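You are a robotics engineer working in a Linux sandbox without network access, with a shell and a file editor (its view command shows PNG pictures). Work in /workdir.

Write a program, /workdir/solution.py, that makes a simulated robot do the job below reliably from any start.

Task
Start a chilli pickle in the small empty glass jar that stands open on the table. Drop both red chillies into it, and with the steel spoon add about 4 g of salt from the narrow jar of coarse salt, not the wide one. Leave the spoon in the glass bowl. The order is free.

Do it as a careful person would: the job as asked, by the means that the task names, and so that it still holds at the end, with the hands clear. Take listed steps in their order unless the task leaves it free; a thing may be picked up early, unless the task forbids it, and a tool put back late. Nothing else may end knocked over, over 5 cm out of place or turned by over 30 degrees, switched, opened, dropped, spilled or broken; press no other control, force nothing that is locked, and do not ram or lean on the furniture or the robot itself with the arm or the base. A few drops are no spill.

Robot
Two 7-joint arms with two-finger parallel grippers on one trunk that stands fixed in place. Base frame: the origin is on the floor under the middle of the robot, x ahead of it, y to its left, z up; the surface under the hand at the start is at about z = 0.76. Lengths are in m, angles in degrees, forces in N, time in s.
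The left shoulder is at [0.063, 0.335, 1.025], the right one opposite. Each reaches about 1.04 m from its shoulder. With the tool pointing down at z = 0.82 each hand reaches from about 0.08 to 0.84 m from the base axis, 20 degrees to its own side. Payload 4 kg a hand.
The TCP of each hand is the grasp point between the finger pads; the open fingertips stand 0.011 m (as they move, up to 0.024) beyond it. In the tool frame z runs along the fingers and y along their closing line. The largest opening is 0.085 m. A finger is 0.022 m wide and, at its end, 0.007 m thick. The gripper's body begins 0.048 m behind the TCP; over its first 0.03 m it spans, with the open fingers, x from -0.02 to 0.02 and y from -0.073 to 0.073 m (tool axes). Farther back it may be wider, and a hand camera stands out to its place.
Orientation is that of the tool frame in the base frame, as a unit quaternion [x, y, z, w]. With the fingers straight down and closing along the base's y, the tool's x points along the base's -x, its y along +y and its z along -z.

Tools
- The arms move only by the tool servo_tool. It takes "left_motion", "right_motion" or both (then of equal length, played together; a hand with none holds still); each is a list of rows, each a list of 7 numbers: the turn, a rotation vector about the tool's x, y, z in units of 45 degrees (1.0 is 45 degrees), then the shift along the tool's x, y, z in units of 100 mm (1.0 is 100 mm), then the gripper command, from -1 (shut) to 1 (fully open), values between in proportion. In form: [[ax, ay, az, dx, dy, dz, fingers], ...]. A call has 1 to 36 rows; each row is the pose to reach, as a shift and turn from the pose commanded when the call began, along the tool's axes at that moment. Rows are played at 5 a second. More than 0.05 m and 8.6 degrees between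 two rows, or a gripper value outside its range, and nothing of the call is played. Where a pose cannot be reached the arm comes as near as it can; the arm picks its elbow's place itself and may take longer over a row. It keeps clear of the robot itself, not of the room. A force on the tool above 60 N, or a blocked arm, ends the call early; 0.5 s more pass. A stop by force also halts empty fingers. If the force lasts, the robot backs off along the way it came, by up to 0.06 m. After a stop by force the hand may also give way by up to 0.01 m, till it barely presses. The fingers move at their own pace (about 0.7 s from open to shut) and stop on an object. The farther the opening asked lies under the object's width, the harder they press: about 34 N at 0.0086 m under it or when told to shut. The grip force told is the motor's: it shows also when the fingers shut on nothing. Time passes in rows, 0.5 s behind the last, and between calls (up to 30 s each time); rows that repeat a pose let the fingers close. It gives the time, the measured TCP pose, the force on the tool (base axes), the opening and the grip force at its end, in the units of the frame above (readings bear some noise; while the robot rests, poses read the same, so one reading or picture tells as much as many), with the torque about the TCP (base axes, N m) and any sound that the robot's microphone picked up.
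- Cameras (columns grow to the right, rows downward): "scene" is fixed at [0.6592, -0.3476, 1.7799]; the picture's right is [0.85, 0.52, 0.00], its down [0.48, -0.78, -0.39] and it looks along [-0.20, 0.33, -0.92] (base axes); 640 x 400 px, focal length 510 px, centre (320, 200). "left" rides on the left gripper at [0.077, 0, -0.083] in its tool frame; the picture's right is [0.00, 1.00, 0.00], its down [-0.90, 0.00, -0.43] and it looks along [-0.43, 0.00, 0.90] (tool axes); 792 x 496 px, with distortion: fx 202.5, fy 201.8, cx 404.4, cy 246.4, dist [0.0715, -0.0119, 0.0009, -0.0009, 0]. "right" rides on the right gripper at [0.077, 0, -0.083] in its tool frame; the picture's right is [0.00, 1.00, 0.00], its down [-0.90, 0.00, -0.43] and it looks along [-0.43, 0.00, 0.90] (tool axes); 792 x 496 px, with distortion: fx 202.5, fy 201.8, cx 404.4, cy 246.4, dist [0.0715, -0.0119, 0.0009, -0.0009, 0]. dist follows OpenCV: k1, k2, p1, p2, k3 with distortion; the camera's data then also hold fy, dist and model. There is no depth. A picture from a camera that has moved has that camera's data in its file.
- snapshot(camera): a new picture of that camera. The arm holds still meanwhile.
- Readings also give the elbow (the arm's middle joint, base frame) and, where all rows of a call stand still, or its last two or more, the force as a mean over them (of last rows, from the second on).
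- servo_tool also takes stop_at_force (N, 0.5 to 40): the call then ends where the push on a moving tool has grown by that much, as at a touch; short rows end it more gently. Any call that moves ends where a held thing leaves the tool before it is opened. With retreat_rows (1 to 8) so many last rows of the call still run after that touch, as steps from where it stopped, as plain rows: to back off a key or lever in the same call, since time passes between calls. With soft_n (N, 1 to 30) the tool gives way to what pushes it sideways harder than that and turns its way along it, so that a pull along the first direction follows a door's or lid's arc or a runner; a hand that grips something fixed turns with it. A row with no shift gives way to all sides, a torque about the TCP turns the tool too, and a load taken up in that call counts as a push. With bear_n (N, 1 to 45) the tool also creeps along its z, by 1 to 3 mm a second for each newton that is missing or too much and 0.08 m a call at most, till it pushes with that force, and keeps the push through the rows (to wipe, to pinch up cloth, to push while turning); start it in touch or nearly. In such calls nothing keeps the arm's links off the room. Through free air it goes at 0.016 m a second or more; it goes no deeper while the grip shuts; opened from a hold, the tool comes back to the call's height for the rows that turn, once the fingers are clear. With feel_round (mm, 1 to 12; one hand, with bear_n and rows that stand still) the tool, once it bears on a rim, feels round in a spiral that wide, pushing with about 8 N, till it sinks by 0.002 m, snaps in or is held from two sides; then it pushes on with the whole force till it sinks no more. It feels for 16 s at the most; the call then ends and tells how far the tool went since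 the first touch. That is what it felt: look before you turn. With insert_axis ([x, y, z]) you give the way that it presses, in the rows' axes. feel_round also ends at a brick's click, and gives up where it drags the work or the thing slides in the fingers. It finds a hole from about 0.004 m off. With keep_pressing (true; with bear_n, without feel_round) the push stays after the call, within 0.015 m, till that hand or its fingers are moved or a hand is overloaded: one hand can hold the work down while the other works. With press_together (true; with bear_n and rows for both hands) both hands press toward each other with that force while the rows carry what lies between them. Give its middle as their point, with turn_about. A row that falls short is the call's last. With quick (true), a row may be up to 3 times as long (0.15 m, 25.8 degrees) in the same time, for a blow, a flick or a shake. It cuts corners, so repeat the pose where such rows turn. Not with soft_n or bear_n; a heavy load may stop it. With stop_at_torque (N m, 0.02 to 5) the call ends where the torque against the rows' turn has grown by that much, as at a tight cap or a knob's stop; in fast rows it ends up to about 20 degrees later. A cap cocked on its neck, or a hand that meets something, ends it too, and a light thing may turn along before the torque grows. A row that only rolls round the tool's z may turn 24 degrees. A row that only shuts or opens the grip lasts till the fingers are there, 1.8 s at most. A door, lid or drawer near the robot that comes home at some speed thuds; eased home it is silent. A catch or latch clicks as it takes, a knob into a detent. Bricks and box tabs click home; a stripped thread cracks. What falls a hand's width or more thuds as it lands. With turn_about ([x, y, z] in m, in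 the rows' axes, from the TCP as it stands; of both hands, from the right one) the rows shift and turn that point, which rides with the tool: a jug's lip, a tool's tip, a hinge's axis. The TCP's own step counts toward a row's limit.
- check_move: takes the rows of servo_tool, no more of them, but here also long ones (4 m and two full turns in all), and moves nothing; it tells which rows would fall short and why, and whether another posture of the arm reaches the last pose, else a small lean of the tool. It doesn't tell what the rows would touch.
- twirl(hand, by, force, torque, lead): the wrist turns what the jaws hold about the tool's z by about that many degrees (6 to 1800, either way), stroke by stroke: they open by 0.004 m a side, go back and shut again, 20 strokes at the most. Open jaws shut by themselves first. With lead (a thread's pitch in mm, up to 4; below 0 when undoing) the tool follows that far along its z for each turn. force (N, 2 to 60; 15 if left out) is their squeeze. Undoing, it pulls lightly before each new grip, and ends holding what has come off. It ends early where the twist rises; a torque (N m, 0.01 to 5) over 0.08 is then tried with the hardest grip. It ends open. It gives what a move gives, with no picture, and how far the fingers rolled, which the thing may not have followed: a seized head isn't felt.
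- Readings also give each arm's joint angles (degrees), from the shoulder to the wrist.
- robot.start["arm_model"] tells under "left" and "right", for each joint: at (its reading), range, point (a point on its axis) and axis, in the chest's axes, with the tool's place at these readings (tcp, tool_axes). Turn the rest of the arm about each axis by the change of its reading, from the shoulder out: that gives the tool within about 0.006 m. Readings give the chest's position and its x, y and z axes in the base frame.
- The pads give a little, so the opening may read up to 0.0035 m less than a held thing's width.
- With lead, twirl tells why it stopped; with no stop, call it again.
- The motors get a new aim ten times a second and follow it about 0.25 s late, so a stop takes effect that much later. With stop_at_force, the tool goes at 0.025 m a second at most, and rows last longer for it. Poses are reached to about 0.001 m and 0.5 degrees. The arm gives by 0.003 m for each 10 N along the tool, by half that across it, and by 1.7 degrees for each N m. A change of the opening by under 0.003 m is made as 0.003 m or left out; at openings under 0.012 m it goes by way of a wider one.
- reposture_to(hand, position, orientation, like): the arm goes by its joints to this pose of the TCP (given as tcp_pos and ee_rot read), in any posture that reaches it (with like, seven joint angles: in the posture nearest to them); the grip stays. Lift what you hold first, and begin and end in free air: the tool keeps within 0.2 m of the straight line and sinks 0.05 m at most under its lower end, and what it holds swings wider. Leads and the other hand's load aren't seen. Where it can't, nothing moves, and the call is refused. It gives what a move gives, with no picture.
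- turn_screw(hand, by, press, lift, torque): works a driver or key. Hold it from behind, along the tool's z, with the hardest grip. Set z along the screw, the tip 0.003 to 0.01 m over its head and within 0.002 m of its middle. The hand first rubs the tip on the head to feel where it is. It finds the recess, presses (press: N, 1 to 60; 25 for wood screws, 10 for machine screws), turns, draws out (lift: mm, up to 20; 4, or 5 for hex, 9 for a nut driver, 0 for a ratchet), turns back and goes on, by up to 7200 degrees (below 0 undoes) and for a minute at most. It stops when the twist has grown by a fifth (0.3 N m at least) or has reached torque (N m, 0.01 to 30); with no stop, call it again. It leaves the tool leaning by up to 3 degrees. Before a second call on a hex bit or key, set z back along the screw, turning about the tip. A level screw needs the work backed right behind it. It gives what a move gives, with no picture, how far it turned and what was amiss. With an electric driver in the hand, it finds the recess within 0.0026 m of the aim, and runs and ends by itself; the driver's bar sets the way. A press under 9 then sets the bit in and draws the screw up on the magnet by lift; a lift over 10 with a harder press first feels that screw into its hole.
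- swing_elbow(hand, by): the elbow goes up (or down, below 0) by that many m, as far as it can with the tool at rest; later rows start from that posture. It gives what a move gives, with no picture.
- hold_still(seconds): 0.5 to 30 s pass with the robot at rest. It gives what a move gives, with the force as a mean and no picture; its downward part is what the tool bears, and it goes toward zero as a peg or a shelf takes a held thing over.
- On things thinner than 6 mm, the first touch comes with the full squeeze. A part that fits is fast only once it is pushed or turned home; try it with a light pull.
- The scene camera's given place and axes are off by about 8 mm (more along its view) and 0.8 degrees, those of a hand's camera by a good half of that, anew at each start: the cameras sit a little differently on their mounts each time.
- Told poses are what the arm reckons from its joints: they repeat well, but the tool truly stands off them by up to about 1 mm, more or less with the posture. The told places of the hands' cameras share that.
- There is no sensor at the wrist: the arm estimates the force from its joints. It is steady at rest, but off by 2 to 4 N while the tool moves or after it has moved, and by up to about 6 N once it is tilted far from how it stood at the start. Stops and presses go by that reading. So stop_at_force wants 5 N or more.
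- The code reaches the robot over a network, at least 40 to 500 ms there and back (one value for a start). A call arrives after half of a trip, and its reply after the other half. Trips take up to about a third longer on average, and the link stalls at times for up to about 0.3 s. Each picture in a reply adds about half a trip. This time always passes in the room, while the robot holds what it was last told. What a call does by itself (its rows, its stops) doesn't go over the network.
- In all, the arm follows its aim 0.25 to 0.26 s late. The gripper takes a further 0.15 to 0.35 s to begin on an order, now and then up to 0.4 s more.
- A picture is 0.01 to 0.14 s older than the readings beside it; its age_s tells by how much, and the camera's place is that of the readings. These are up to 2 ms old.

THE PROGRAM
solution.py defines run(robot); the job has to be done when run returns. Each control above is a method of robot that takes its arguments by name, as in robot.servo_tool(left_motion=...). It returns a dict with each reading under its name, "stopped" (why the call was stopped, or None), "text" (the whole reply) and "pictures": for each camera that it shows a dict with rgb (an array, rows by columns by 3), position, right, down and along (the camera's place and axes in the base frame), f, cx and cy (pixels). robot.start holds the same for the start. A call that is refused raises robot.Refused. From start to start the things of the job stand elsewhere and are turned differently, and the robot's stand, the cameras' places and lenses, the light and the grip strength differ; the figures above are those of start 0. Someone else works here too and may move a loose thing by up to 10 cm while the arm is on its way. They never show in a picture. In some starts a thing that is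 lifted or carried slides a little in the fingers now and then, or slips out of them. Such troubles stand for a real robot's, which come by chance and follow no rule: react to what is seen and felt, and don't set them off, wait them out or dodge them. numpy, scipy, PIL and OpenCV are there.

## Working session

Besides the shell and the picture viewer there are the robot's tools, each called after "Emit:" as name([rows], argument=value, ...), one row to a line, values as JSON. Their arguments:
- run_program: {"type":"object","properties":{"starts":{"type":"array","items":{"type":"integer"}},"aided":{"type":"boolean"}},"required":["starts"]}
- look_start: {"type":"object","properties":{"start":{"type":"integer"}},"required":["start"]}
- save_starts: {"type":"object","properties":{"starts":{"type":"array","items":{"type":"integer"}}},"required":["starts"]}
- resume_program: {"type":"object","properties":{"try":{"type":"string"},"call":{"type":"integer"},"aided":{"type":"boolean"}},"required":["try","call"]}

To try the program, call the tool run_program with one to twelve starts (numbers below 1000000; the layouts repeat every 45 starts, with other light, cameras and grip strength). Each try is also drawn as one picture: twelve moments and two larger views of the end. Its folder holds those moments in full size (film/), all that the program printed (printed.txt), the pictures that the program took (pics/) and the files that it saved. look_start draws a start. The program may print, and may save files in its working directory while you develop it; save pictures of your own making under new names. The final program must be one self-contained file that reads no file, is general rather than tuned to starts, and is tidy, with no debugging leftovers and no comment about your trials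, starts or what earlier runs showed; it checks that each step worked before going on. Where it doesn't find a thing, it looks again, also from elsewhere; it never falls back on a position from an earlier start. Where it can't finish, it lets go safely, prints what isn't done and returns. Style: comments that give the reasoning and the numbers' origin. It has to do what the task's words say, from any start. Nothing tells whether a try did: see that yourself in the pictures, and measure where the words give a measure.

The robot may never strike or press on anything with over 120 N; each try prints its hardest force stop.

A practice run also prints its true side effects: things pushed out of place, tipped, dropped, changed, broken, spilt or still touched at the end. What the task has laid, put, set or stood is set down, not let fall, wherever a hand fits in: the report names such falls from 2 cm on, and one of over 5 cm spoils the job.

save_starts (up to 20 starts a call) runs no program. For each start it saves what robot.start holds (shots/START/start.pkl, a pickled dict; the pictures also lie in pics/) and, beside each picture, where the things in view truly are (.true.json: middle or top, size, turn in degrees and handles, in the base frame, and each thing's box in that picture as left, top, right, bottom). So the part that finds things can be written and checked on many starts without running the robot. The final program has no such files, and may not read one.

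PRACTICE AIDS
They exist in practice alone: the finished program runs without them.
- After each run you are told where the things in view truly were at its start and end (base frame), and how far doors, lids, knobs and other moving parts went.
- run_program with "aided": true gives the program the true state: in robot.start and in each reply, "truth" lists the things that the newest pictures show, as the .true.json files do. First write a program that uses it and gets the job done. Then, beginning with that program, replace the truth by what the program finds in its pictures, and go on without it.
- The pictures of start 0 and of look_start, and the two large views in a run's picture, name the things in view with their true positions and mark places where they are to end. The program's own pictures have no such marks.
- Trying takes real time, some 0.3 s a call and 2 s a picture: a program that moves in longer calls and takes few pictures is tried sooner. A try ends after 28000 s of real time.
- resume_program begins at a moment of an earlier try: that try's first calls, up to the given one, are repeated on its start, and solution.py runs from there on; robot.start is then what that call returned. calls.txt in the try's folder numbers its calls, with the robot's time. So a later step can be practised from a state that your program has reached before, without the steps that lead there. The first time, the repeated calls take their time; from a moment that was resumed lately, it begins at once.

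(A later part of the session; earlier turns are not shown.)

```bash
cd /workdir && cat src/47_jar.py src/48_salt.py src/80_chillies.py src/90_run.py
```

```text
# The salt jar's frame: origin in the middle of its mouth, z up its axis, x away from the hand.
JAR_HEIGHT = 0.1225
# Seen from the hand that holds it, the glass draws dark lines along the rim, the far side of the
# neck's foot and the near side of the shoulder. Rows: radius, depth under the rim, from and to (degrees).
JAR_LINES = ((0.0303, 0, -180, 180), (0.029, 0.0145, -80, 80), (0.0362, 0.027, 125, 235))
JAR_RIM_EDGES = ((0.0313, 0, -180, 180), (0.028, 0, -180, 180))


def held_jar_poses(x):
    """Poses in the tool frame from rows of: the mouth (3) and the axis' lean back toward the hand."""
    poses = np.tile(np.eye(4), (len(x), 1, 1))
    poses[:, :3, :3] = Rotation.from_euler("Y", x[:, 3], degrees=True).as_matrix() @ axes([1, 0, 0], [0, 0, 1])
    poses[:, :3, 3] = x[:, :3]
    return poses


def fit_held_jar(picture, guess):
    """The jar's pose in the hand, from that hand's own picture, and how well it fits (up to 1)."""
    grey = np.log(picture.rgb.astype(np.float32).mean(2) + 10)
    dark = np.tanh((blur(grey, 6) - blur(grey, 1.8)) / 0.25)
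    slope = np.dstack([cv2.Sobel(blur(grey, 1), cv2.CV_32F, a, b, scale=1 / 8) for a, b in ((1, 0), (0, 1))])

    def arcs(x, rows, ahead=0.0):
        points = np.array([r * heading(np.linspace(a, b, 48) + ahead, np.zeros(48)).T - d * UP for r, d, a, b in rows])
        poses = (picture.tool @ held_jar_poses(x))[:, None]
        return points @ poses[..., :3, :3].swapaxes(-1, -2) + poses[..., None, :3, 3]

    def lines(x):
        return picture.sample(dark, arcs(x, JAR_LINES)).mean((1, 2))

    def edges(x):
        points = arcs(x, JAR_RIM_EDGES)
        run = picture.project(arcs(x, JAR_RIM_EDGES, 1.0)) - picture.project(points)
        run /= np.linalg.norm(run, axis=-1, keepdims=True)
        g = picture.sample(slope, points)
        across, along = np.abs(g[..., 0] * run[..., 1] - g[..., 1] * run[..., 0]), np.abs(np.sum(g * run, -1))
        return np.tanh((across - 2 * along) / 0.12).mean((1, 2))

    # A jar that slides turns about the pads, which lie at the TCP, and moves along its axis or out of them.
    lean = np.degrees(np.arctan2(-guess[2, 2], guess[0, 2]))
    trials = np.array([[*turn([0, 1, 0], more) @ (guess[:3, 3] + up * guess[:3, 2] + out * guess[:3, 0]), lean + more]
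                       for more in np.arange(-16, 16.1, 1) for up in np.arange(-0.022, 0.0101, 0.001)
                       for out in np.arange(-0.006, 0.0061, 0.002)])
    starts, rough = [[*guess[:3, 3], lean]], lines(trials)
    for _ in range(6):
        starts.append(trials[np.argmax(rough)])
        rough[np.all(np.abs(trials - starts[-1]) < [0.0015, 1, 0.0015, 2.5], 1)] = -1

    def score(x):
        return (edges(x) + lines(x)) / 2

    fits = [climb(score, start, [0.0007, 0.0007, 0.0007, 1.2], tries=120) for start in starts]
    fits = [climb(score, start, [0.0005, 0.0003, 0.0005, 1.0], tries=120) for start, _ in fits]
    best, fit = max(fits, key=lambda found: found[1])
    DEBUG('   held jar', best.round(4), round(fit, 2), [round(f, 2) for _, f in fits])
    return held_jar_poses(best[None])[0], fit


JAR_FLOOR = 0.768           # height of the grains on the floor of the standing jar


def disc(diameter):
    return cv2.getStructuringElement(cv2.MORPH_ELLIPSE, (diameter, diameter))


def salt_in_jar(picture, bare, rim):
    """Grams on the jar's floor, from two pictures from above, one of them taken while it was bare. So
    little salt lies in one layer, and is what has grown brighter in green and blue, where the cloth is dark."""
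    grid = Grid.around(rim, 0.05, 0.00025)
    points = grid.points(TABLE)
    scale = (picture.eye[2] - JAR_FLOOR) / (picture.eye[2] - TABLE)
    floor = np.linalg.norm((picture.eye + scale * (points - picture.eye) - rim)[..., :2], axis=-1) < 0.0368
    now, then = (blur(p.sample(np.float32(p.rgb[..., 1:].mean(2)), points), 0.8) + 8 for p in (picture, bare))

    def misfit(shift):
        change = np.log(now / slid(then, *shift).clip(1))[floor]
        return np.mean(np.minimum(np.abs(change - np.median(change)), 0.1))

    then = slid(then, *min(itertools.product(range(-5, 6), repeat=2), key=misfit)).clip(1)
    # The cloth between the grains tells how the light has changed.
    change = np.log(now / then)
    light = np.median(change[floor])
    for _ in range(2):
        cloth = np.float32(floor & (cv2.dilate(np.uint8(np.abs(change - light) > 0.1), disc(5)) == 0))
        light = blur(change * cloth, 24) / (blur(cloth, 24) + 1e-9)
    then, brighter = then * np.exp(light), floor & (change - light > 0.1)
    # However blurred, a grain ends halfway between its own white and the cloth; its shaded facets
    # lie further out, at 0.3 of the way.
    white = cv2.dilate(now * brighter, disc(13))
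    salt = cv2.morphologyEx(np.uint8(brighter & (now - then > 0.3 * (white - then))), cv2.MORPH_CLOSE, disc(3))
    parts, count = ndimage.label(cv2.morphologyEx(salt, cv2.MORPH_OPEN, disc(5)))
    if not count:
        return 0.0
    peaks = ndimage.maximum(now, parts, np.arange(1, count + 1))
    grains = np.isin(parts, 1 + np.flatnonzero(peaks > 0.75 * np.percentile(now[parts > 0], 95)))
    if DEBUG: picture.mask, picture.points = np.uint8(grains), points
    # A small grain of 0.08 g covers 10.5 square mm, a big one of 0.33 g 43.
    return float(0.0076 * grains.sum() * (1000 * grid.step * scale) ** 2)


def pallor(picture, points, rim):
    """Log brightness of these points of the cloth, 0.5 mm apart, in green and blue, where salt stands out most.
    Also where they are in view: not behind the gripper, or the jar's rim and shoulder."""
    seen = cv2.erode(np.uint8(picture.shows(points)), disc(17)) > 0
    for radius, z in ((0.034, rim[2]), (0.038, rim[2] - 0.02)):
        through = picture.eye + (points - picture.eye) * (picture.eye[2] - z) / (picture.eye[2] - TABLE)
        seen &= np.abs(np.linalg.norm((through - rim)[..., :2], axis=-1) - radius) > 0.005
    return np.log(blur(picture.sample(np.float32(picture.rgb[..., 1:].mean(2)), points), 1) + 20), seen


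def middles(grid, mask):
    parts, count = ndimage.label(mask)
    return grid.at(np.reshape(ndimage.center_of_mass(mask, parts, range(1, count + 1)), (-1, 2)), 0)[:, :2]


def litter_round_jar(pictures, rim):
    """What lies under and round the standing jar: the places of stray grains, and of everything bigger.
    Glints on the glass lie elsewhere in each picture, and drop out of the median."""
    grid = Grid.around(rim, 0.17, 0.0005)
    points, layers = grid.points(TABLE + 0.001), []
    for p in pictures:
        pale, seen = pallor(p, points, rim)
        dot = cv2.dilate(pale - np.max([slid(pale, x, y) for x, y, _ in circle((0, 0, 0), 7, n=24)], 0), disc(5))
        light = blur(p.sample(np.float32(p.rgb[..., 0]), points), 1)
        layers.append(np.ma.array([dot, p.sample(redness(p), points), light / np.median(light[seen])], mask=[~seen] * 3))
    dot, red, light = np.float32(np.ma.median(np.ma.stack(layers), 0).filled(0))
    # The cloth has red within 25 mm everywhere; a board or a saucer has none. Herbs are green, twigs dark.
    red = blur(red, 2)
    things = (cv2.morphologyEx(red, cv2.MORPH_CLOSE, disc(101)) < 0.3) | (red < -0.3) | (red > 1.5) | (light < 0.4)
    things &= np.linalg.norm((points - rim)[..., :2], axis=-1) > 0.045
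    # A grain is 0.3 to 0.9 paler than all of the ring 3.5 mm round it, the cloth's own stitches hardly 0.24.
    return middles(grid, dot > 0.24), points[::4, ::4, :2][things[::4, ::4]]


def skipped_grains(before, after, rim):
    """The places that grains have left and those they have come to, between two pictures from one pose through
    the jar in the hand. With 1 mm of shift allowed for, those change by 0.2 or more, others by 0.12 at the most."""
    grid = Grid.around(rim, 0.056, 0.0005)
    points = grid.points(TABLE + 0.001)
    (then, seen), (now, _) = pallor(before, points, rim), pallor(after, points, rim)
    now -= blur(now - then, 12)
    away = np.linalg.norm((points - rim)[..., :2], axis=-1)
    return (middles(grid, seen & (away < 0.046) & (then - cv2.dilate(now, disc(5)) > 0.15)),
            middles(grid, seen & (away < 0.056) & (now - cv2.dilate(then, disc(5)) > 0.15)))


def salt_on_spoon(picture, spoon, heaped):
    """Grams in the spoon's bowl, from close by, good to about a fifth. Bare steel is smooth but for
    one long highlight; only among grains do edges run two ways at once."""
    cell = 0.2
    middle = carry(spoon, (-0.005, 0, 0.148))
    facing = axes(middle - picture.eye, spoon[:3, 2])
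    points = middle + (np.moveaxis(np.indices((260, 220)), 0, -1) - [130, 110]) @ facing[:, :2].T * cell / 1000
    outline = np.zeros(picture.rgb.shape[:2], np.uint8)
    cv2.fillPoly(outline, [np.int32(np.rint(picture.project(carry(spoon, spoon_outline(0.12, 1, 0.001)[0]))))], 1)
    bowl = picture.sample(outline, points)
    inner = np.float32(cv2.erode(bowl, disc(13)))
    a, b = np.gradient(blur(np.log(picture.sample(picture.rgb.astype(np.float32).mean(2), points) + 70), 1.8))
    size = np.hypot(a, b)
    noise = np.percentile(np.abs(a - blur(a, 6))[40:110, 60:160], 60)       # the bowl's rear half is mostly bare
    a, b = (np.clip((size - 3 * noise - 0.001) / 0.006, 0, 1) * g / (size + 1e-9) * inner for g in (a, b))
    aa, bb, ab = (blur(g, 4.5) / (blur(inner, 4.5) + 1e-3) for g in (a * a, b * b, a * b))
    corners = (aa + bb) / 2 - np.hypot((aa - bb) / 2, ab)
    salt = ndimage.binary_fill_holes(cv2.morphologyEx(np.uint8(corners > 0.06) * bowl, cv2.MORPH_CLOSE, disc(15)))
    salt = cv2.erode(np.uint8(salt) | 1 - bowl, disc(7)) & bowl
    area = salt.sum() * cell ** 2
    if DEBUG: picture.mask, picture.points, picture.area = salt, points, area
    # The heap grows higher as it grows wider: 430 square mm weigh 5.2 g as scooped, 3.6 g once tipped level.
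    return float(0.0041 * area + (1.87e-5 if heaped else 1.0e-5) * area ** 2)


# ---------------------------------------------------------------- the chillies

POD_BALLS = [(x, 0, 0, 0.008) for x in (-0.05, -0.035, -0.02, 0.02, 0.035, 0.05)]     # the stalk may be at either end
FINGERTIP = 0.024           # beyond the TCP, with the fingers nearly shut


def pinch(pod, side, pitch, lean):
    """The fingertips either side of a lying pod, their lowest corner 0.5 mm over the table. The tool
    stands upright with its x along the pod, or is pitched along it and leant across it to reach further."""
    R = axes(-UP, side * pod[:3, 0]) @ turn([0, 1, 0], pitch) @ turn([1, 0, 0], lean)
    height = TABLE + 0.0005 - FINGERTIP * R[2, 2] + 0.011 * abs(R[2, 0]) + 0.012 * abs(R[2, 1])
    across = -0.008 * min(1, pitch / 20)
    along = (pod[2, 3] - height - across * R[2, 0]) / R[2, 2]
    return pose(pod[:3, 3] - R @ [across, 0, along], R)


def pinch_keys(grip):
    """From 0.11 m back the whole pod shows beyond the fingers."""
    return [back(grip, 0.11), back(grip, 0.022), grip, shifted(back(grip, 0.06), 0.07 * UP)]


class Job(Salter):
    def __init__(self, robot):
        super().__init__(robot)
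        self.pods = []              # last known poses of the red chillies on the table
        self.pods_in = 0
        self.red = 0.0              # area of red that has shown in the jar

    def look_around(self):
        self.survey()
        self.pods = find_chillies(self.pictures, Grid.around(*WORKTOP, 0.002))[:2]
        if "glass bowl" in self.places:
            self.see_spoon(self.pictures)

    def chillies_outside(self, pictures, grid):
        """A pod that is in the jar shows through the glass, so the jar is blanked out."""
        x, y, _ = self.place("empty jar")
        for picture in pictures:
            picture.cover = picture.cover + [(x, y, z, 0.046) for z in (0.78, 0.81, 0.84)]
        return find_chillies(pictures, grid)

    def search_chillies(self):
        for hand in HANDS:
            self.rise(hand)
        pictures = []
        for views in (NEAR_VIEWS, VIEWS, MORE_VIEWS):
            pictures += self.look_from(views)
            self.pods = self.chillies_outside(pictures, Grid.around(*WORKTOP, 0.002))[:2 - self.pods_in]
            if self.pods:
                return
        raise GiveUp("no further red chilli is to be seen")

    def drop_options(self, hand, rim, in_hand):
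        """The hand lies nearly level, so that the pod hangs into the mouth. Its lower end, up to 58 mm from
        the fingers, leans back toward the hand and stays 9 mm inside the glass; the fingers keep 7 mm over it.
        Right over the jar the hand hides it, so it comes by a place beside it."""
        pitch = abs(dip_of(UP * in_hand[2, 0] + heading(0) * abs(in_hand[0, 0])))
        toward, side = azimuth_of(rim - self.arms[hand].shoulder), 1 if hand == "left" else -1
        found = []
        for more, dip in itertools.product(range(-75, 76, 15), (-5, 5, 15, 25, 33)):
            if 5 <= dip + pitch <= 46:
                ahead = max(0, 0.058 * np.sin(np.radians(dip + pitch)) - 0.022)
                height = max(0.006, 0.019 + in_hand[0, 3] - (0.0315 + ahead) * np.tan(np.radians(dip)))
                R = axes(heading(toward + more, dip), UP)
                drop = pose(rim + ahead * heading(toward + more) + height * UP - R @ in_hand[:3, 3], R)
                over = shifted(drop, 0.062 * UP)
                beside = shifted(over, 0.012 * UP - 0.05 * heading(toward + more) + side * 0.065 * heading(toward + more + 90))
                found.append((abs(more) / 30 + abs(dip + pitch - 25) / 5, [beside, over, drop, shifted(back(drop, 0.04), 0.08 * UP)]))
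        return found

    def drop_cost(self, hand, in_hand):
        drops = self.rank(hand, self.drop_options(hand, self.place("empty jar"), in_hand), 0.01, HANDS + ("empty jar",))
        return drops[0][0] if drops else 1000

    def plan_pinch(self, pod):
        """The best hand for that pod and its ways of pinching it as (penalty, way), or None."""
        self.room.open_up(pod[:3, 3], 0.14)
        plans = []
        for hand in (h for h in HANDS if not self.held[h]):
            ways = list(itertools.product((1, -1), (0, 15, 28, 40), (0, -15, 15)))
            options = [(way[1] / 2 + abs(way[2]), pinch_keys(pinch(pod, *way))) for way in ways]
            ranked = self.rank(hand, options, 0.036, HANDS)
            if ranked:
                best, far = ways[ranked[0][1]], np.linalg.norm(pod[:3, 3] - self.arms[hand].shoulder)
                plans.append((ranked[0][0] + 20 * far + self.drop_cost(hand, inverse(pinch(pod, *best)) @ pod), hand,
                              [(penalty, way) for (penalty, _), way in zip(options, ways) if way[1] <= best[1]]))
        DEBUG('   pinch plans', [(round(p[0], 1), p[1]) for p in plans])
        return min(plans, key=lambda plan: plan[0])[1:] if plans else None

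    def pick_chilli(self, hand, ways):
        """Takes the first of the known pods. Where that turns out to lie elsewhere, it only notes where."""
        pod = self.pods.pop(0)
        self.rise(hand)
        self.rest(OTHER[hand])
        index = self.go_best(hand, [(penalty, pinch_keys(pinch(pod, *way))) for penalty, way in ways], opening=0.036)
        TAG('pod')
        seen = self.chillies_outside([self.view(hand)], Grid.around(pod[:3, 3], 0.17, 0.001))
        seen = [p for p in seen if all(gap(p, known)[0] > 0.025 for known in self.pods)]
        DEBUG('   pod', pod[:3, 3].round(4), [p[:3, 3].round(4) for p in seen], ways[index], TRUTH('chilli'))
        if not seen:
            return
        seen = min(seen, key=lambda p: gap(p, pod)[0])
        if seen[:3, 0] @ pod[:3, 0] < 0:
            seen = seen @ pose(rotation=turn(UP, 180))
        if gap(seen, pod)[0] > 0.02 or gap(seen, pod)[1] > 20:
            return self.pods.insert(0, seen)
        _, near, grip, up = pinch_keys(pinch(seen, *ways[index][1]))
        self.go(hand, near, step=0.025)
        self.move(hand, grip, step=0.005, stop_at_force=12)
        try:
            self.grasp(hand, "chilli", (0.003, 0.015), inverse(grip) @ seen, POD_BALLS)
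            self.go(hand, up, step=0.02)
        except Slipped:
            self.pods.insert(0, seen)       # it lies about where it was; the next look tells where
            raise

    def drop_chilli(self, hand):
        def options(rim):
            return self.drop_options(hand, rim, self.in_hand[hand])

        self.rise(hand)
        index, _ = self.come_to(hand, "empty jar", options, closer=2, skip=("empty jar",))
        *_, drop, away = options(self.places["empty jar"])[index][1]
        self.go(hand, drop)
        self.release(hand, 0.028)
        self.bare = ()              # under a pod no salt can be counted
        self.go(hand, away, step=0.02)
        self.fingers(hand, 0.085)
        self.pods_in += self.chilli_went_in(hand)

    def chilli_went_in(self, hand):
        """More red shows in the jar (a pod adds 200 square mm or more), and no pod lies beside it.
        One pod can hide the other, so the hand looks from up to three places."""
        start = self.aim[hand]
        for aside in (0, 0.05, -0.05):
            spot = start @ pose((0, aside, 0))
            if aside and self.can(hand, [spot]):
                self.go(hand, spot)
            TAG('dropped')
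            picture = self.still_there("empty jar", hand)
            if not picture:
                self.find_again("empty jar", hand)
                picture = self.view(hand)
            red = red_in_jar(picture, self.places["empty jar"])
            beside = [pod for pod in self.chillies_outside([picture], Grid.around(self.places["empty jar"], 0.17, 0.001))
                      if all(gap(pod, known)[0] > 0.025 for known in self.pods)]
            DEBUG('   dropped', len(beside), round(red * 1e6), TRUTH('chilli'))
            self.pods += beside[:1]
            if beside or red > self.red + 0.00012:
                break
        self.red = max(self.red, red)
        return not beside and self.red > 0.00012

    def lay_down(self, hand):
        """On free cloth in the middle: a pod, so that the other hand can take it, and anything else
        that could not be put where it belongs."""
        name = self.held[hand]
        self.rise(hand)
        points = self.room.grid.points(TABLE)
        free = self.room.cloth.copy()
        for x, y, radius, _ in [*self.room.glass.values(), *[(*pod[:2, 3], 0.05, 0) for pod in self.pods]]:
            free &= np.hypot(points[..., 0] - x, points[..., 1] - y) > radius
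        room = np.minimum(ndimage.distance_transform_edt(free) * self.room.grid.step, 0.1)
        spot = self.room.grid.at(peak(room - 0.1 * np.hypot(points[..., 0] - 0.5, points[..., 1]))[0], TABLE)
        rests = [spoon_at(spot + 0.08 * heading(azimuth) + 0.006 * UP, azimuth, 17) if name == "spoon" else
                 pose(spot + (POD_RADIUS + 0.001 if name == "chilli" else JAR_HEIGHT) * UP, axes(UP, heading(azimuth)))
                 for azimuth in range(0, 360, 20)]
        options = [(0, [shifted(grip, 0.13 * UP), shifted(grip, 0.02 * UP), grip, shifted(back(grip, 0.07), 0.05 * UP)])
                   for rest in rests for grip in [self.holding(hand, rest)]]
        index = self.go_best(hand, options, steady=name == "salt jar")
        _, near, down, away = options[index][1]
        self.go(hand, near, step=0.025)
        self.move(hand, down, step=0.005, stop_at_force=10)
        self.release(hand, min(self.width[hand] + 0.022, 0.085))
        if name == "chilli":
            self.pods.insert(0, rests[index])
        self.go(hand, away, step=0.025)

    def add_chillies(self):
        out_of_reach = 0
        for _ in range(20):
            hand = next((h for h in HANDS if self.held[h] == "chilli"), None)
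            if self.pods_in == 2:
                return
            if hand and self.drop_cost(hand, self.in_hand[hand]) < 1000:
                self.drop_chilli(hand)
            elif hand:
                self.lay_down(hand)
            elif not self.pods:
                self.search_chillies()
            elif plan := self.plan_pinch(self.pods[0]):
                self.pick_chilli(*plan)
            elif (out_of_reach := out_of_reach + 1) < len(self.pods) + 1:
                self.pods.append(self.pods.pop(0))
            else:
                raise GiveUp("%d out of reach" % len(self.pods))
        raise GiveUp("only %d got into the jar" % self.pods_in)

    def let_go(self):
        """Whatever has gone wrong, nothing stays in the hands and they end clear of the things."""
        self.part_hands()
        if self.held["left"] and self.station:
            self.move_jar(UPRIGHT)
            self.station = None
        for hand in HANDS:
            if self.held[hand]:
                self.lay_down(hand)
            self.rise(hand)


def run(robot):
    """The salt goes in first, while the jar's floor is bare and the grains on it can be counted. Where
    a step fails, the others are still done, and then it and those after it get a second turn."""
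    job = Job(robot)
    preparation = [("look over the table", job.look_around), ("stand the pickle jar on clean cloth", job.clear_footing)]
    steps = [("add the salt", job.add_salt),
             ("put the salt jar back", job.return_salt_jar),
             ("leave the spoon in the glass bowl", job.return_spoon),
             ("keep the pickle jar still", job.stop_creeping),
             ("drop both red chillies in", job.add_chillies),
             ("leave the salt jar in its place", lambda: job.mind("salt jar")),
             ("leave the pickle jar in its place", lambda: job.mind("empty jar"))]

    def attempt(steps):
        failed = {}
        for text, step in steps:
            try:
                job.insist(step)
            except GiveUp as reason:
                failed[text] = reason
            DEBUG('STEP', text, job.now['time_s'], failed.get(text))
        return failed

    attempt(preparation)
    failed = attempt(steps)
    failed = attempt(itertools.dropwhile(lambda step: step[0] not in failed, steps))
    for text, reason in {**failed, **attempt([("clear the hands", job.let_go)])}.items():
        print("Not done: %s (%s)." % (text, reason))
    print("In the jar: about %.1f g of salt and %d red chillies." % (job.salt, job.pods_in))
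```

```bash
cd /workdir && cat src/60_job.py src/65_keeping.py
```

```text
# ---------------------------------------------------------------- handling and looking

# Where the hands look from: position, azimuth and dip of the tool. The camera looks 25 degrees lower.
VIEWS = (("left", (0.48, 0.27, 1.04), -8, 56), ("right", (0.46, -0.22, 1.04), 15, 56),
         ("right", (0.68, -0.17, 1.02), 20, 42), ("left", (0.78, 0.25, 1.02), -12, 42))
MORE_VIEWS = (("left", (0.72, 0.45, 1.04), 20, 42), ("right", (0.70, -0.45, 1.04), -15, 42),
              ("right", (0.55, -0.10, 1.06), 35, 65), ("left", (0.55, 0.10, 1.06), -35, 65))
NEAR_VIEWS = (("right", (0.42, -0.28, 1.05), 0, 70), ("left", (0.42, 0.08, 1.05), -20, 70))
REST = {"left": pose((0.52, 0.33, 1.05), axes(heading(0, 50), UP)),
        "right": pose((0.57, -0.28, 1.05), axes(heading(58, 15), UP))}


class Slipped(Exception):
    """A thing has left the fingers, or was never between them."""


def back(T, distance):
    return shifted(T, -distance * T[:3, 2])


class Worker(Hands):
    """Knows where the vessels stand and what the hands hold, and keeps checking both."""

    def __init__(self, robot):
        super().__init__(robot)
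        self.pictures = [self.picture(h, robot.start) for h in HANDS]
        self.places = {}                        # middle of each vessel's rim
        self.homes = {}                         # where that belongs
        self.trails = {}                        # times and places of its sightings since it was last set down
        self.held = {h: None for h in HANDS}
        self.in_hand = {}                       # pose of the held thing in the tool frame
        self.bulk = {}                          # balls round it, in its own frame
        self.width = {}                         # opening that the fingers read on it
        self.on_spoon = 0.0                     # grams of salt

    def go(self, hand, *poses, **options):
        arrived = self.move(hand, *poses, **options)
        self.feel(hand, arrived)
        if not arrived:
            raise GiveUp("the %s hand was stopped (%s)" % (hand, self.stop))

    def go_best(self, hand, options, opening=None, make_room=True, **more):
        """Where there is no way, the other hand may be what bars it."""
        try:
            index = self.reach(hand, options, None if self.held[hand] else opening, **more)
        except GiveUp as reason:
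            DEBUG('   BARRED', hand, reason, self.stop)
            self.feel(hand, False)
            if not make_room or gap(self.aim[OTHER[hand]], REST[OTHER[hand]])[0] < 0.01:
                raise
            self.rest(OTHER[hand], make_room=False)
            return self.go_best(hand, options, opening, False, **more)
        self.feel(hand, True)
        return index

    def feel(self, hand, arrived):
        """Fingers that have lost their thing shut further."""
        if self.held[hand] and not arrived:
            self.now = self.robot.hold_still(seconds=1.0)
        for h in HANDS:
            if self.held[h] and (self.opening(h) < 0.35 * self.width[h] or h == hand and "left the tool" in (self.stop or "")):
                name = self.held[h]
                self.release(h, self.width[h] + 0.02)
                raise Slipped("the %s slipped out of the %s hand" % (name, h))

    def grasp(self, hand, name, widths, in_hand, balls):
        """Shuts the fingers; balls (x, y, z, radius) give the thing's bulk in its own frame."""
        before, width = self.opening(hand), self.fingers(hand, 0.0)
        DEBUG('   grasp', hand, name, width, self.now[hand + '_finger_force'], self.now[hand + '_contact_force'], self.now['time_s'])
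        if not widths[0] <= width <= widths[1]:
            self.fingers(hand, before)
            self.go(hand, back(self.aim[hand], 0.06), step=0.02)
            raise Slipped("the %s hand did not get hold of the %s" % (hand, name))
        self.held[hand], self.width[hand], self.bulk[hand] = name, width, balls
        self.trails.pop(name, None)
        self.hold(hand, in_hand)

    def hold(self, hand, in_hand):
        self.in_hand[hand] = in_hand
        self.load[hand] = [(*carry(in_hand, ball[:3]), ball[3]) for ball in self.bulk[hand]]

    def release(self, hand, opening):
        self.held[hand], self.load[hand] = None, []
        self.fingers(hand, opening)

    def holding(self, hand, thing):
        """The tool pose that has the held thing at this pose."""
        return thing @ inverse(self.in_hand[hand])

    def rise(self, hand):
        """Straight up, till the hand is over the jars; at full stretch it has to draw in, too."""
        here = self.aim[hand]
        if here[2, 3] < 0.95:
            inward = unit((self.arms[hand].shoulder - here[:3, 3]) * [1, 1, 0])
            ends = [shifted(here, (0.96 - here[2, 3]) * UP + more * inward) for more in (0, 0.03, 0.08)]
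            short = self.arms[hand].follow(np.tile(self.joints(hand), (3, 1)), [line(here, end) for end in ends])[1].max(1)
            self.go(hand, ends[int(np.argmin(np.maximum(short, 0.002)))], step=0.025)

    def rest(self, hand, make_room=True):
        """Aside and high up. A hand that would spill salt on the way stays where it is."""
        if self.held[hand] != "salt jar" and not (self.held[hand] == "spoon" and self.on_spoon):
            self.rise(hand)
            self.go_best(hand, [(0, [REST[hand] @ BY_THE_FACES if self.held[hand] == "spoon" else REST[hand]])], 0.085, make_room)

    def make_way(self, hand, place):
        if np.linalg.norm(self.aim[hand][:3, 3] - place) < 0.27 and gap(self.aim[hand], REST[hand])[0] > 0.01:
            self.rest(hand)

    def insist(self, step):
        """A step starts from what it sees and holds, so after a mishap it is simply begun again:
        up to eight times after a slip, twice after anything else."""
        patience = 8
        while True:
            try:
                return step()
            except (Slipped, GiveUp, self.robot.Refused) as mishap:
                DEBUG('MISHAP', mishap, self.now['time_s'], self.stop, [self.tool(h)[:3, 3].round(3) for h in HANDS])
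                patience -= 1 if isinstance(mishap, Slipped) else 3
                if patience < 0:
                    raise GiveUp(mishap)
                print("Trying again: %s." % mishap)

    def look_from(self, views):
        """Pictures from those of the views that a free hand can get to."""
        pictures = []
        for hand, position, azimuth, dip in views:
            options = [(100 * more, [pose(position + more * UP, axes(heading(azimuth, dip), UP))]) for more in (0, 0.05)]
            if not self.held[hand] and self.rank(hand, options, 0.085, HANDS):
                self.go_best(hand, options, opening=0.085)
                pictures.append(self.picture(hand))
        return pictures

    def creeps(self, name):
        places = np.reshape([place for _, place in self.trails.get(name, [])], (-1, 3))
        return np.sum(np.linalg.norm(np.diff(places, axis=0), axis=1) > 0.004) > 1

    def note(self, name, place):
        """A vessel belongs where it first stood, or where someone has set it since. That shows as one long
        step, whereas a jar that creeps makes many short ones, of 12 mm a second at the most."""
        self.homes.setdefault(name, place)
        if name in self.trails:
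            time, last = self.trails[name][-1]
            if np.linalg.norm(place - last) > max(0.045, 0.012 * (self.now["time_s"] - time) * self.creeps(name)):
                self.homes[name] = self.homes[name] + place - last
                DEBUG('   SOMEONE moved', name, (place - last).round(3))
                del self.trails[name]
        self.trails.setdefault(name, []).append((self.now["time_s"], place))
        self.places[name] = place
        self.room.glass[name] = (place[0], place[1], RIMS[name][2], RIMS[name][1] + 0.001)
        self.room.clear(place, RIMS[name][2] + 0.03)

    def place(self, name):
        if name not in self.places:
            raise GiveUp("the %s was not found" % name)
        return self.places[name]

    def survey(self):
        """Looks over the table, sets the cameras right and finds the three vessels."""
        for views in (VIEWS, MORE_VIEWS):
            self.pictures += self.look_from(views)
            calibrate(self.pictures[-8:], self.mounts)
            self.room.survey(self.pictures)
            for name in ("salt jar", "glass bowl", "empty jar"):
                others = [place for other, place in self.places.items() if other != name]
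                place, score = find_vessel(self.pictures, name, *WORKTOP, others)
                DEBUG(name, place.round(4), round(score, 2))
                if score > 0.27:
                    self.note(name, place)
            if len(self.places) == 3:
                return
        for name in RIMS:
            self.search_closely(name)

    def search_closely(self, name):
        """A vessel that has not shown plainly is looked for from close by, at the likeliest places."""
        doubted = []
        while name not in self.places and len(doubted) < 4:
            doubted.append(guess := find_vessel(self.pictures, name, *WORKTOP, [*self.places.values(), *doubted])[0])
            hand = min(HANDS, key=lambda h: np.linalg.norm(self.arms[h].shoulder - guess))
            self.make_way(OTHER[hand], guess)
            toward = azimuth_of(guess - self.arms[hand].shoulder)
            pictures = self.look_from([(hand, guess - 0.22 * heading(toward + more, 40), toward + more, 40) for more in (-25, 25)])
            place, score = find_vessel(pictures or self.pictures, name, guess, 0.11, self.places.values())
            DEBUG('   closely', name, guess.round(3), place.round(3), round(score, 2))
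            if score > 0.3:
                self.note(name, place)

    def view(self, hand):
        """A picture in which what the hand holds is known to hide the room."""
        picture = self.picture(hand)
        picture.cover = [(*carry(picture.tool, ball[:3]), ball[3]) for ball in self.load[hand]]
        return picture

    def still_there(self, name, hand, blind=False):
        """Checks a vessel's place and makes it more exact. One that is off may be on the move, so two
        looks have to agree, less closely if it keeps moving. A faint rim only counts where it is
        expected, and the flatter the view, the fainter it may be; blind says that this view is known
        to show none. Returns the last picture, or None if the vessel is gone."""
        for tolerance in (0.004, 0.006, 0.01, 0.015):
            picture, last = self.view(hand), self.places[name]
            place, score = find_vessel([picture], name, last, 0.012)
            DEBUG('   check', name, place.round(4), (place - last).round(4), round(score, 2), 'dip', round(dip_of(last - picture.eye)), TRUTH(name))
            if score < 0.45:        # the foot of a jar's neck, 15 mm from its rim, scores up to that much
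                further, better = find_vessel([picture], name, last, 0.045)
                DEBUG('   wider', further.round(4), round(better, 2))
                if better > max(0.36, score + 0.1):
                    place, score = further, better
            if score < 0.3:
                needed = np.interp(dip_of(last - picture.eye), (25, 45), (0.16, 0.22))
                return picture if blind or find_vessel([picture], name, last, 0.003)[1] > needed else None
            self.note(name, place)
            if np.linalg.norm(place - last) < tolerance:
                return picture
        return None

    def find_again(self, name, hand):
        """A vessel is not where it was: it may have been moved by up to 0.1 m. The hand goes to the spots
        that show that patch best, and does not turn, so that it spills nothing. One picture can mistake
        a ring at another height for the rim; two from 9 cm apart cannot. They must agree to 4 mm, or to
        24 mm where both show the rim plainly, for a jar that is still moving."""
        self.rise(hand)
        last, picture = self.places[name], self.view(hand)
        others = [place for other, place in self.places.items() if other != name and other in self.room.glass]
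        offsets = np.arange(-0.36, 0.37, 0.04)
        spots = np.array([[last[0] + x, last[1] + y, z] for x in offsets for y in offsets for z in (0.98, 1.04, 1.10)])
        patch = np.vstack([circle(last, radius, n=12) for radius in (0.04, 0.09, 0.13)]) - (spots - picture.tool[:3, 3])[:, None]
        merit = np.mean(picture.shows(patch) * np.minimum(1, 0.0015 / picture.grain(patch)) ** 2, 1)
        merit -= 0.4 * np.linalg.norm(spots - picture.tool[:3, 3], axis=1)
        grid = Grid.around(last, 0.28, 0.002)
        before = np.zeros(grid.shape)
        away = np.linalg.norm(grid.points(last[2]) - last, axis=-1)
        for reach in (0, 0.13, 0.13, 0.21, 0.21):
            order = np.argsort(-merit)[:120]
            ways = [line(self.aim[hand], pose(spot, self.aim[hand][:3, :3]), 0.025) for spot in spots[order]]
            postures = self.arms[hand].follow(np.tile(self.joints(hand), (len(ways), 1)), ways)
            best = int(np.argmin(self.costs(hand, *postures, self.opening(hand), (name,)) / 100 - merit[order]))
            if self.can(hand, ways[best][-1:], (name,)):
                self.go(hand, ways[best][-1], step=0.025)
            merit[np.linalg.norm(spots - spots[order[best]], axis=1) < 0.09] = -1
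            picture = self.view(hand)
            scores = vessel_scores([picture], name, grid, others)
            close, loose = (np.minimum(scores, ndimage.maximum_filter(before, cells)) for cells in (5, 25))
            cell, score = peak(np.maximum(close, loose - 0.2) * (away < reach))
            DEBUG('   again', name, grid.at(cell, 0).round(4), round(score, 2), TRUTH(name))
            if score > 0.24:
                return self.note(name, find_vessel([picture], name, grid.at(cell, 0), 0.008)[0])
            before = np.maximum(before, scores)
        raise GiveUp("the %s is not to be seen" % name)

    def come_to(self, hand, name, options_for, closer=0, **more):
        """Goes to the first pose of the best option for that vessel, and on by so many more, and makes
        sure at both that the vessel has not been moved meanwhile. Returns the option's index and the
        last picture."""
        blind = False
        for _ in range(4):
            index = self.go_best(hand, options_for(self.place(name)), **more)
            picture = self.still_there(name, hand, blind)
            if picture and closer:
                self.go(hand, *options_for(self.places[name])[index][1][1:closer + 1], step=0.02, swing=5)
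                picture = self.still_there(name, hand, blind)
            if picture:
                return index, picture
            missed = self.places[name]
            self.find_again(name, hand)
            blind = np.linalg.norm(self.places[name] - missed) < 0.005
        raise GiveUp("the %s does not stay in its place" % name)

    def look_at(self, hand, name, aside=0, dip=50):
        """A picture of that vessel from about 0.2 m, seen so far aside of the way that the arm reaches."""
        def options(place):
            toward = azimuth_of(place - self.arms[hand].shoulder) + aside
            return [(abs(more) / 20 + far * 10 + steeper / 5, [pose(place - far * z, axes(z, UP))])
                    for more in (0, -20, 20) for steeper in (0, 20) for far in (0.2, 0.26)
                    for z in [heading(toward + more, dip + steeper)]]

        return self.come_to(hand, name, options, opening=0.085)[1]


# ---------------------------------------------------------------- keeping the jars in their places

HOVER = 0.017               # a jar that is only shifted is lifted no higher than it could safely fall
FOOT = 0.043                # a grain this far from a jar's axis is clear of its foot


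class Keeper(Worker):
    """There are stray grains on the cloth. A jar that stands on one rides on it from the first jolt on,
    and creeps away by several mm a second. So such a jar is stood on clean cloth, close to its place."""

    def nearest_hand(self, name):
        free = [hand for hand in HANDS if not self.held[hand]]
        if not free:
            raise GiveUp("no hand is free")
        hand = min(free, key=lambda h: np.linalg.norm(self.arms[h].shoulder - self.place(name)))
        self.make_way(OTHER[hand], self.places[name])
        self.rise(hand)
        return hand

    def look_down_on(self, hand, name):
        """Four pictures from 0.26 m over the cloth, so that each spot is clear of the rim in some. The open
        fingers pass 20 mm over the glass; the flatter the hand has to lie, the further back it stays."""
        camera = (inverse(self.pictures[0].tool) @ self.pictures[0].place())[:3, 3]

        def options(rim):
            toward, found = azimuth_of(rim - self.arms[hand].shoulder), []
            for more, (dip, short) in itertools.product(range(-45, 46, 15), ((55, 0), (45, 0.01), (35, 0.04), (25, 0.08))):
                R = axes(heading(toward + more, dip), UP)
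                eyes = [rim + 0.145 * UP + axes(UP, heading(toward + more)) @ [ahead - short, aside, 0]
                        for ahead, aside in ((-0.06, 0), (-0.01, 0.05), (-0.01, -0.05), (0, 0))]
                found.append((abs(more) / 30 + 100 * short, [pose(eye - R @ camera, R) for eye in eyes]))
            return found

        index, picture = self.come_to(hand, name, options, opening=0.085)
        pictures = [picture]
        for view in options(self.places[name])[index][1][1:]:
            self.go(hand, view)
            TAG('down')
            pictures.append(self.picture(hand))
        return litter_round_jar(pictures, self.places[name])

    def take_by_neck(self, hand, name):
        """The fingertips go either side of the neck, their lowest corner 12 mm under the rim and as much
        of them before its widest point as behind it. The camera then looks down through the mouth."""
        def options(rim):
            toward, found = azimuth_of(rim - self.arms[hand].shoulder), []
            for more, dip in itertools.product(range(-60, 61, 15), (50, 43, 35)):
                R = axes(heading(toward + more, dip), UP)
                corner = rim - 0.012 * UP + 0.012 / np.tan(np.radians(2 * dip)) * heading(toward + more)
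                grip = pose(corner - R @ [-0.011, 0, 0.017], R)
                found.append((abs(more) / 30 + (50 - dip) / 5, [shifted(back(grip, 0.03), 0.07 * UP), shifted(grip, 0.02 * UP), grip,
                                                                shifted(grip, self.homes[name] - rim + HOVER * UP)]))
            return found

        index, _ = self.come_to(hand, name, options, closer=1, opening=0.085, skip=(name,))
        _, over, grip, _ = options(self.places[name])[index][1]
        if not self.move(hand, over, grip, step=0.005, stop_at_force=8):
            self.go(hand, shifted(over, 0.02 * UP))
            raise Slipped("the %s moved from under the fingers" % name)
        if self.creeps(name):       # it has moved on, and will by half as much again till the fingers are shut
            grip = shifted(grip, 1.5 * (self.rim_close_by(hand, name) - self.places[name]))
            self.move(hand, grip)
        self.grasp(hand, name, 2 * RIMS[name][0] + np.array([-0.007, 0.008]), inverse(grip) @ pose(self.places[name]), [])
        self.places[name] = self.rim_close_by(hand, name)
        self.hold(hand, inverse(grip) @ pose(self.places[name]))

    def rim_close_by(self, hand, name):
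        place, score = find_vessel([self.picture(hand)], name, self.places[name], 0.025)
        DEBUG('   close by', place.round(4), (place - self.places[name]).round(4), round(score, 2), TRUTH(name))
        return place if score > 0.45 else self.places[name]

    def free_spots(self, hand, name, things):
        """Places within 42 mm of the jar's own that the hand can bring it to, and the cost of each. Beyond
        0.93 m the shoulder lifts it only slowly."""
        home, rim, grip = self.homes[name][:2], self.places[name][:2], self.aim[hand]
        spots = Grid.around(home, 0.042, 0.003).points(0).reshape(-1, 3)[:, :2]
        spots = spots[np.linalg.norm(spots - home, axis=1) < 0.042]
        ways = [[shifted(grip, [*(spot - rim), HOVER])] for spot in spots]
        effort = self.costs(hand, *self.arms[hand].follow(np.tile(self.joints(hand), (len(ways), 1)), ways), self.opening(hand), (name,))
        walls = [circle((x, y, 0), radius + 0.015)[:, :2] for other, (x, y, radius, _) in self.room.glass.items() if other != name]
        room, shift = cKDTree(np.vstack([things, *walls, home + 1])).query(spots)[0], np.linalg.norm(spots - home, axis=1)
        stretch = np.linalg.norm(spots - self.arms[hand].shoulder[:2], axis=1)
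        free = (effort < 100) & (room > FOOT) & (stretch < max(0.93, stretch[np.argmin(shift)] + 0.003)) | (shift < 0.001)
        return spots[free], (shift + 3 * np.maximum(0, 0.052 - room) + 0.5 * np.maximum(0, stretch - 0.93))[free]

    def stand_on_clean_cloth(self, hand, name, grains, things):
        """Grains that a jar is lifted off skip away by up to 40 mm, and on the cloth's pale threads they hardly
        show. So the jar is dabbed on the best spot between two pictures, till nothing skips any more. The longer
        that takes, the further it may go to avoid a grain."""
        def over(spot, height):
            return shifted(grip, [*(spot - self.places[name][:2]), height])

        self.take_by_neck(hand, name)
        spots, costs = self.free_spots(hand, name, things)
        grip, spot, left, come = self.aim[hand], self.places[name][:2], *np.zeros((2, 0, 2))
        try:
            self.go(hand, over(spot, HOVER), step=0.015)
            for dabs in range(14):
                stayed = cKDTree(np.vstack([left, spot + 1])).query(grains)[0] > 0.004
                grains = np.vstack([grains[stayed & (np.linalg.norm(grains - spot, axis=1) > 0.037)], come])
                dirt = np.clip((FOOT + 0.004 - np.linalg.norm(spots[:, None] - grains, axis=-1)) / 0.004, 0, 1).sum(1)
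                spot = spots[np.argmin(costs + (0.024 + 0.002 * dabs) * dirt)]
                self.go(hand, over(spot, HOVER), step=0.015)
                TAG('before')
                before = self.picture(hand)
                self.feel(hand, self.move(hand, over(spot, -0.001), step=0.004, stop_at_force=8))
                self.go(hand, over(spot, HOVER), step=0.015)
                TAG('after')
                left, come = skipped_grains(before, self.picture(hand), np.array([*spot, RIMS[name][1] + HOVER]))
                DEBUG('   dab', dabs, ((spot - self.homes[name][:2]) * 1000).round(), 'left', ((left - spot) * 1000).round().tolist(), 'come', ((come - spot) * 1000).round().tolist(), TRUTH(name))
                if not len(left) and not len(come):
                    break
        finally:
            if self.held[hand]:
                self.move(hand, shifted(self.aim[hand], (grip[2, 3] - 0.001 - self.aim[hand][2, 3]) * UP), step=0.004, stop_at_force=8)
                self.release(hand, 0.085)
            self.note(name, np.array([*carry(self.tool(hand), self.in_hand[hand][:3, 3])[:2], RIMS[name][1]]))
            self.go(hand, shifted(self.aim[hand], 0.025 * UP), shifted(back(self.aim[hand], 0.03), 0.09 * UP), step=0.025)

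    def stays(self, hand, name):
        """Whether the jar is within 46 mm of its place and at rest: two looks then agree to 0.3 mm."""
        if not self.still_there(name, hand):
            self.look_at(hand, name)
        before = self.places[name]
        self.now = self.robot.hold_still(seconds=4.0)
        return (bool(self.still_there(name, hand)) and np.linalg.norm(self.places[name] - before) < 0.001
                and np.linalg.norm(self.places[name] - self.homes[name]) < 0.046)

    def settle(self, hand, name):
        for _ in range(3):
            if self.stays(hand, name):
                return
            self.stand_on_clean_cloth(hand, name, *self.look_down_on(hand, name))
        if not self.stays(hand, name):
            raise GiveUp("the %s does not stay where it is set" % name)

    def clear_footing(self):
        """Before anything is dropped into the pickle jar. Through its foot a grain can be too faint to
        see, so those close by are taken as a sign, too."""
        hand = self.nearest_hand("empty jar")
        grains, things = self.look_down_on(hand, "empty jar")
        DEBUG('   grains', [g for g in ((grains - self.places['empty jar'][:2]) * 1000).round().tolist() if np.hypot(*g) < 90], TRUTH('empty jar'))
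        if np.any(np.linalg.norm(grains - self.places["empty jar"][:2], axis=1) < 0.075):
            self.stand_on_clean_cloth(hand, "empty jar", grains, things)
        self.settle(hand, "empty jar")

    def stop_creeping(self):
        if self.creeps("empty jar"):
            self.mind("empty jar")

    def mind(self, name):
        hand = self.nearest_hand(name)
        self.look_at(hand, name)
        self.settle(hand, name)
```

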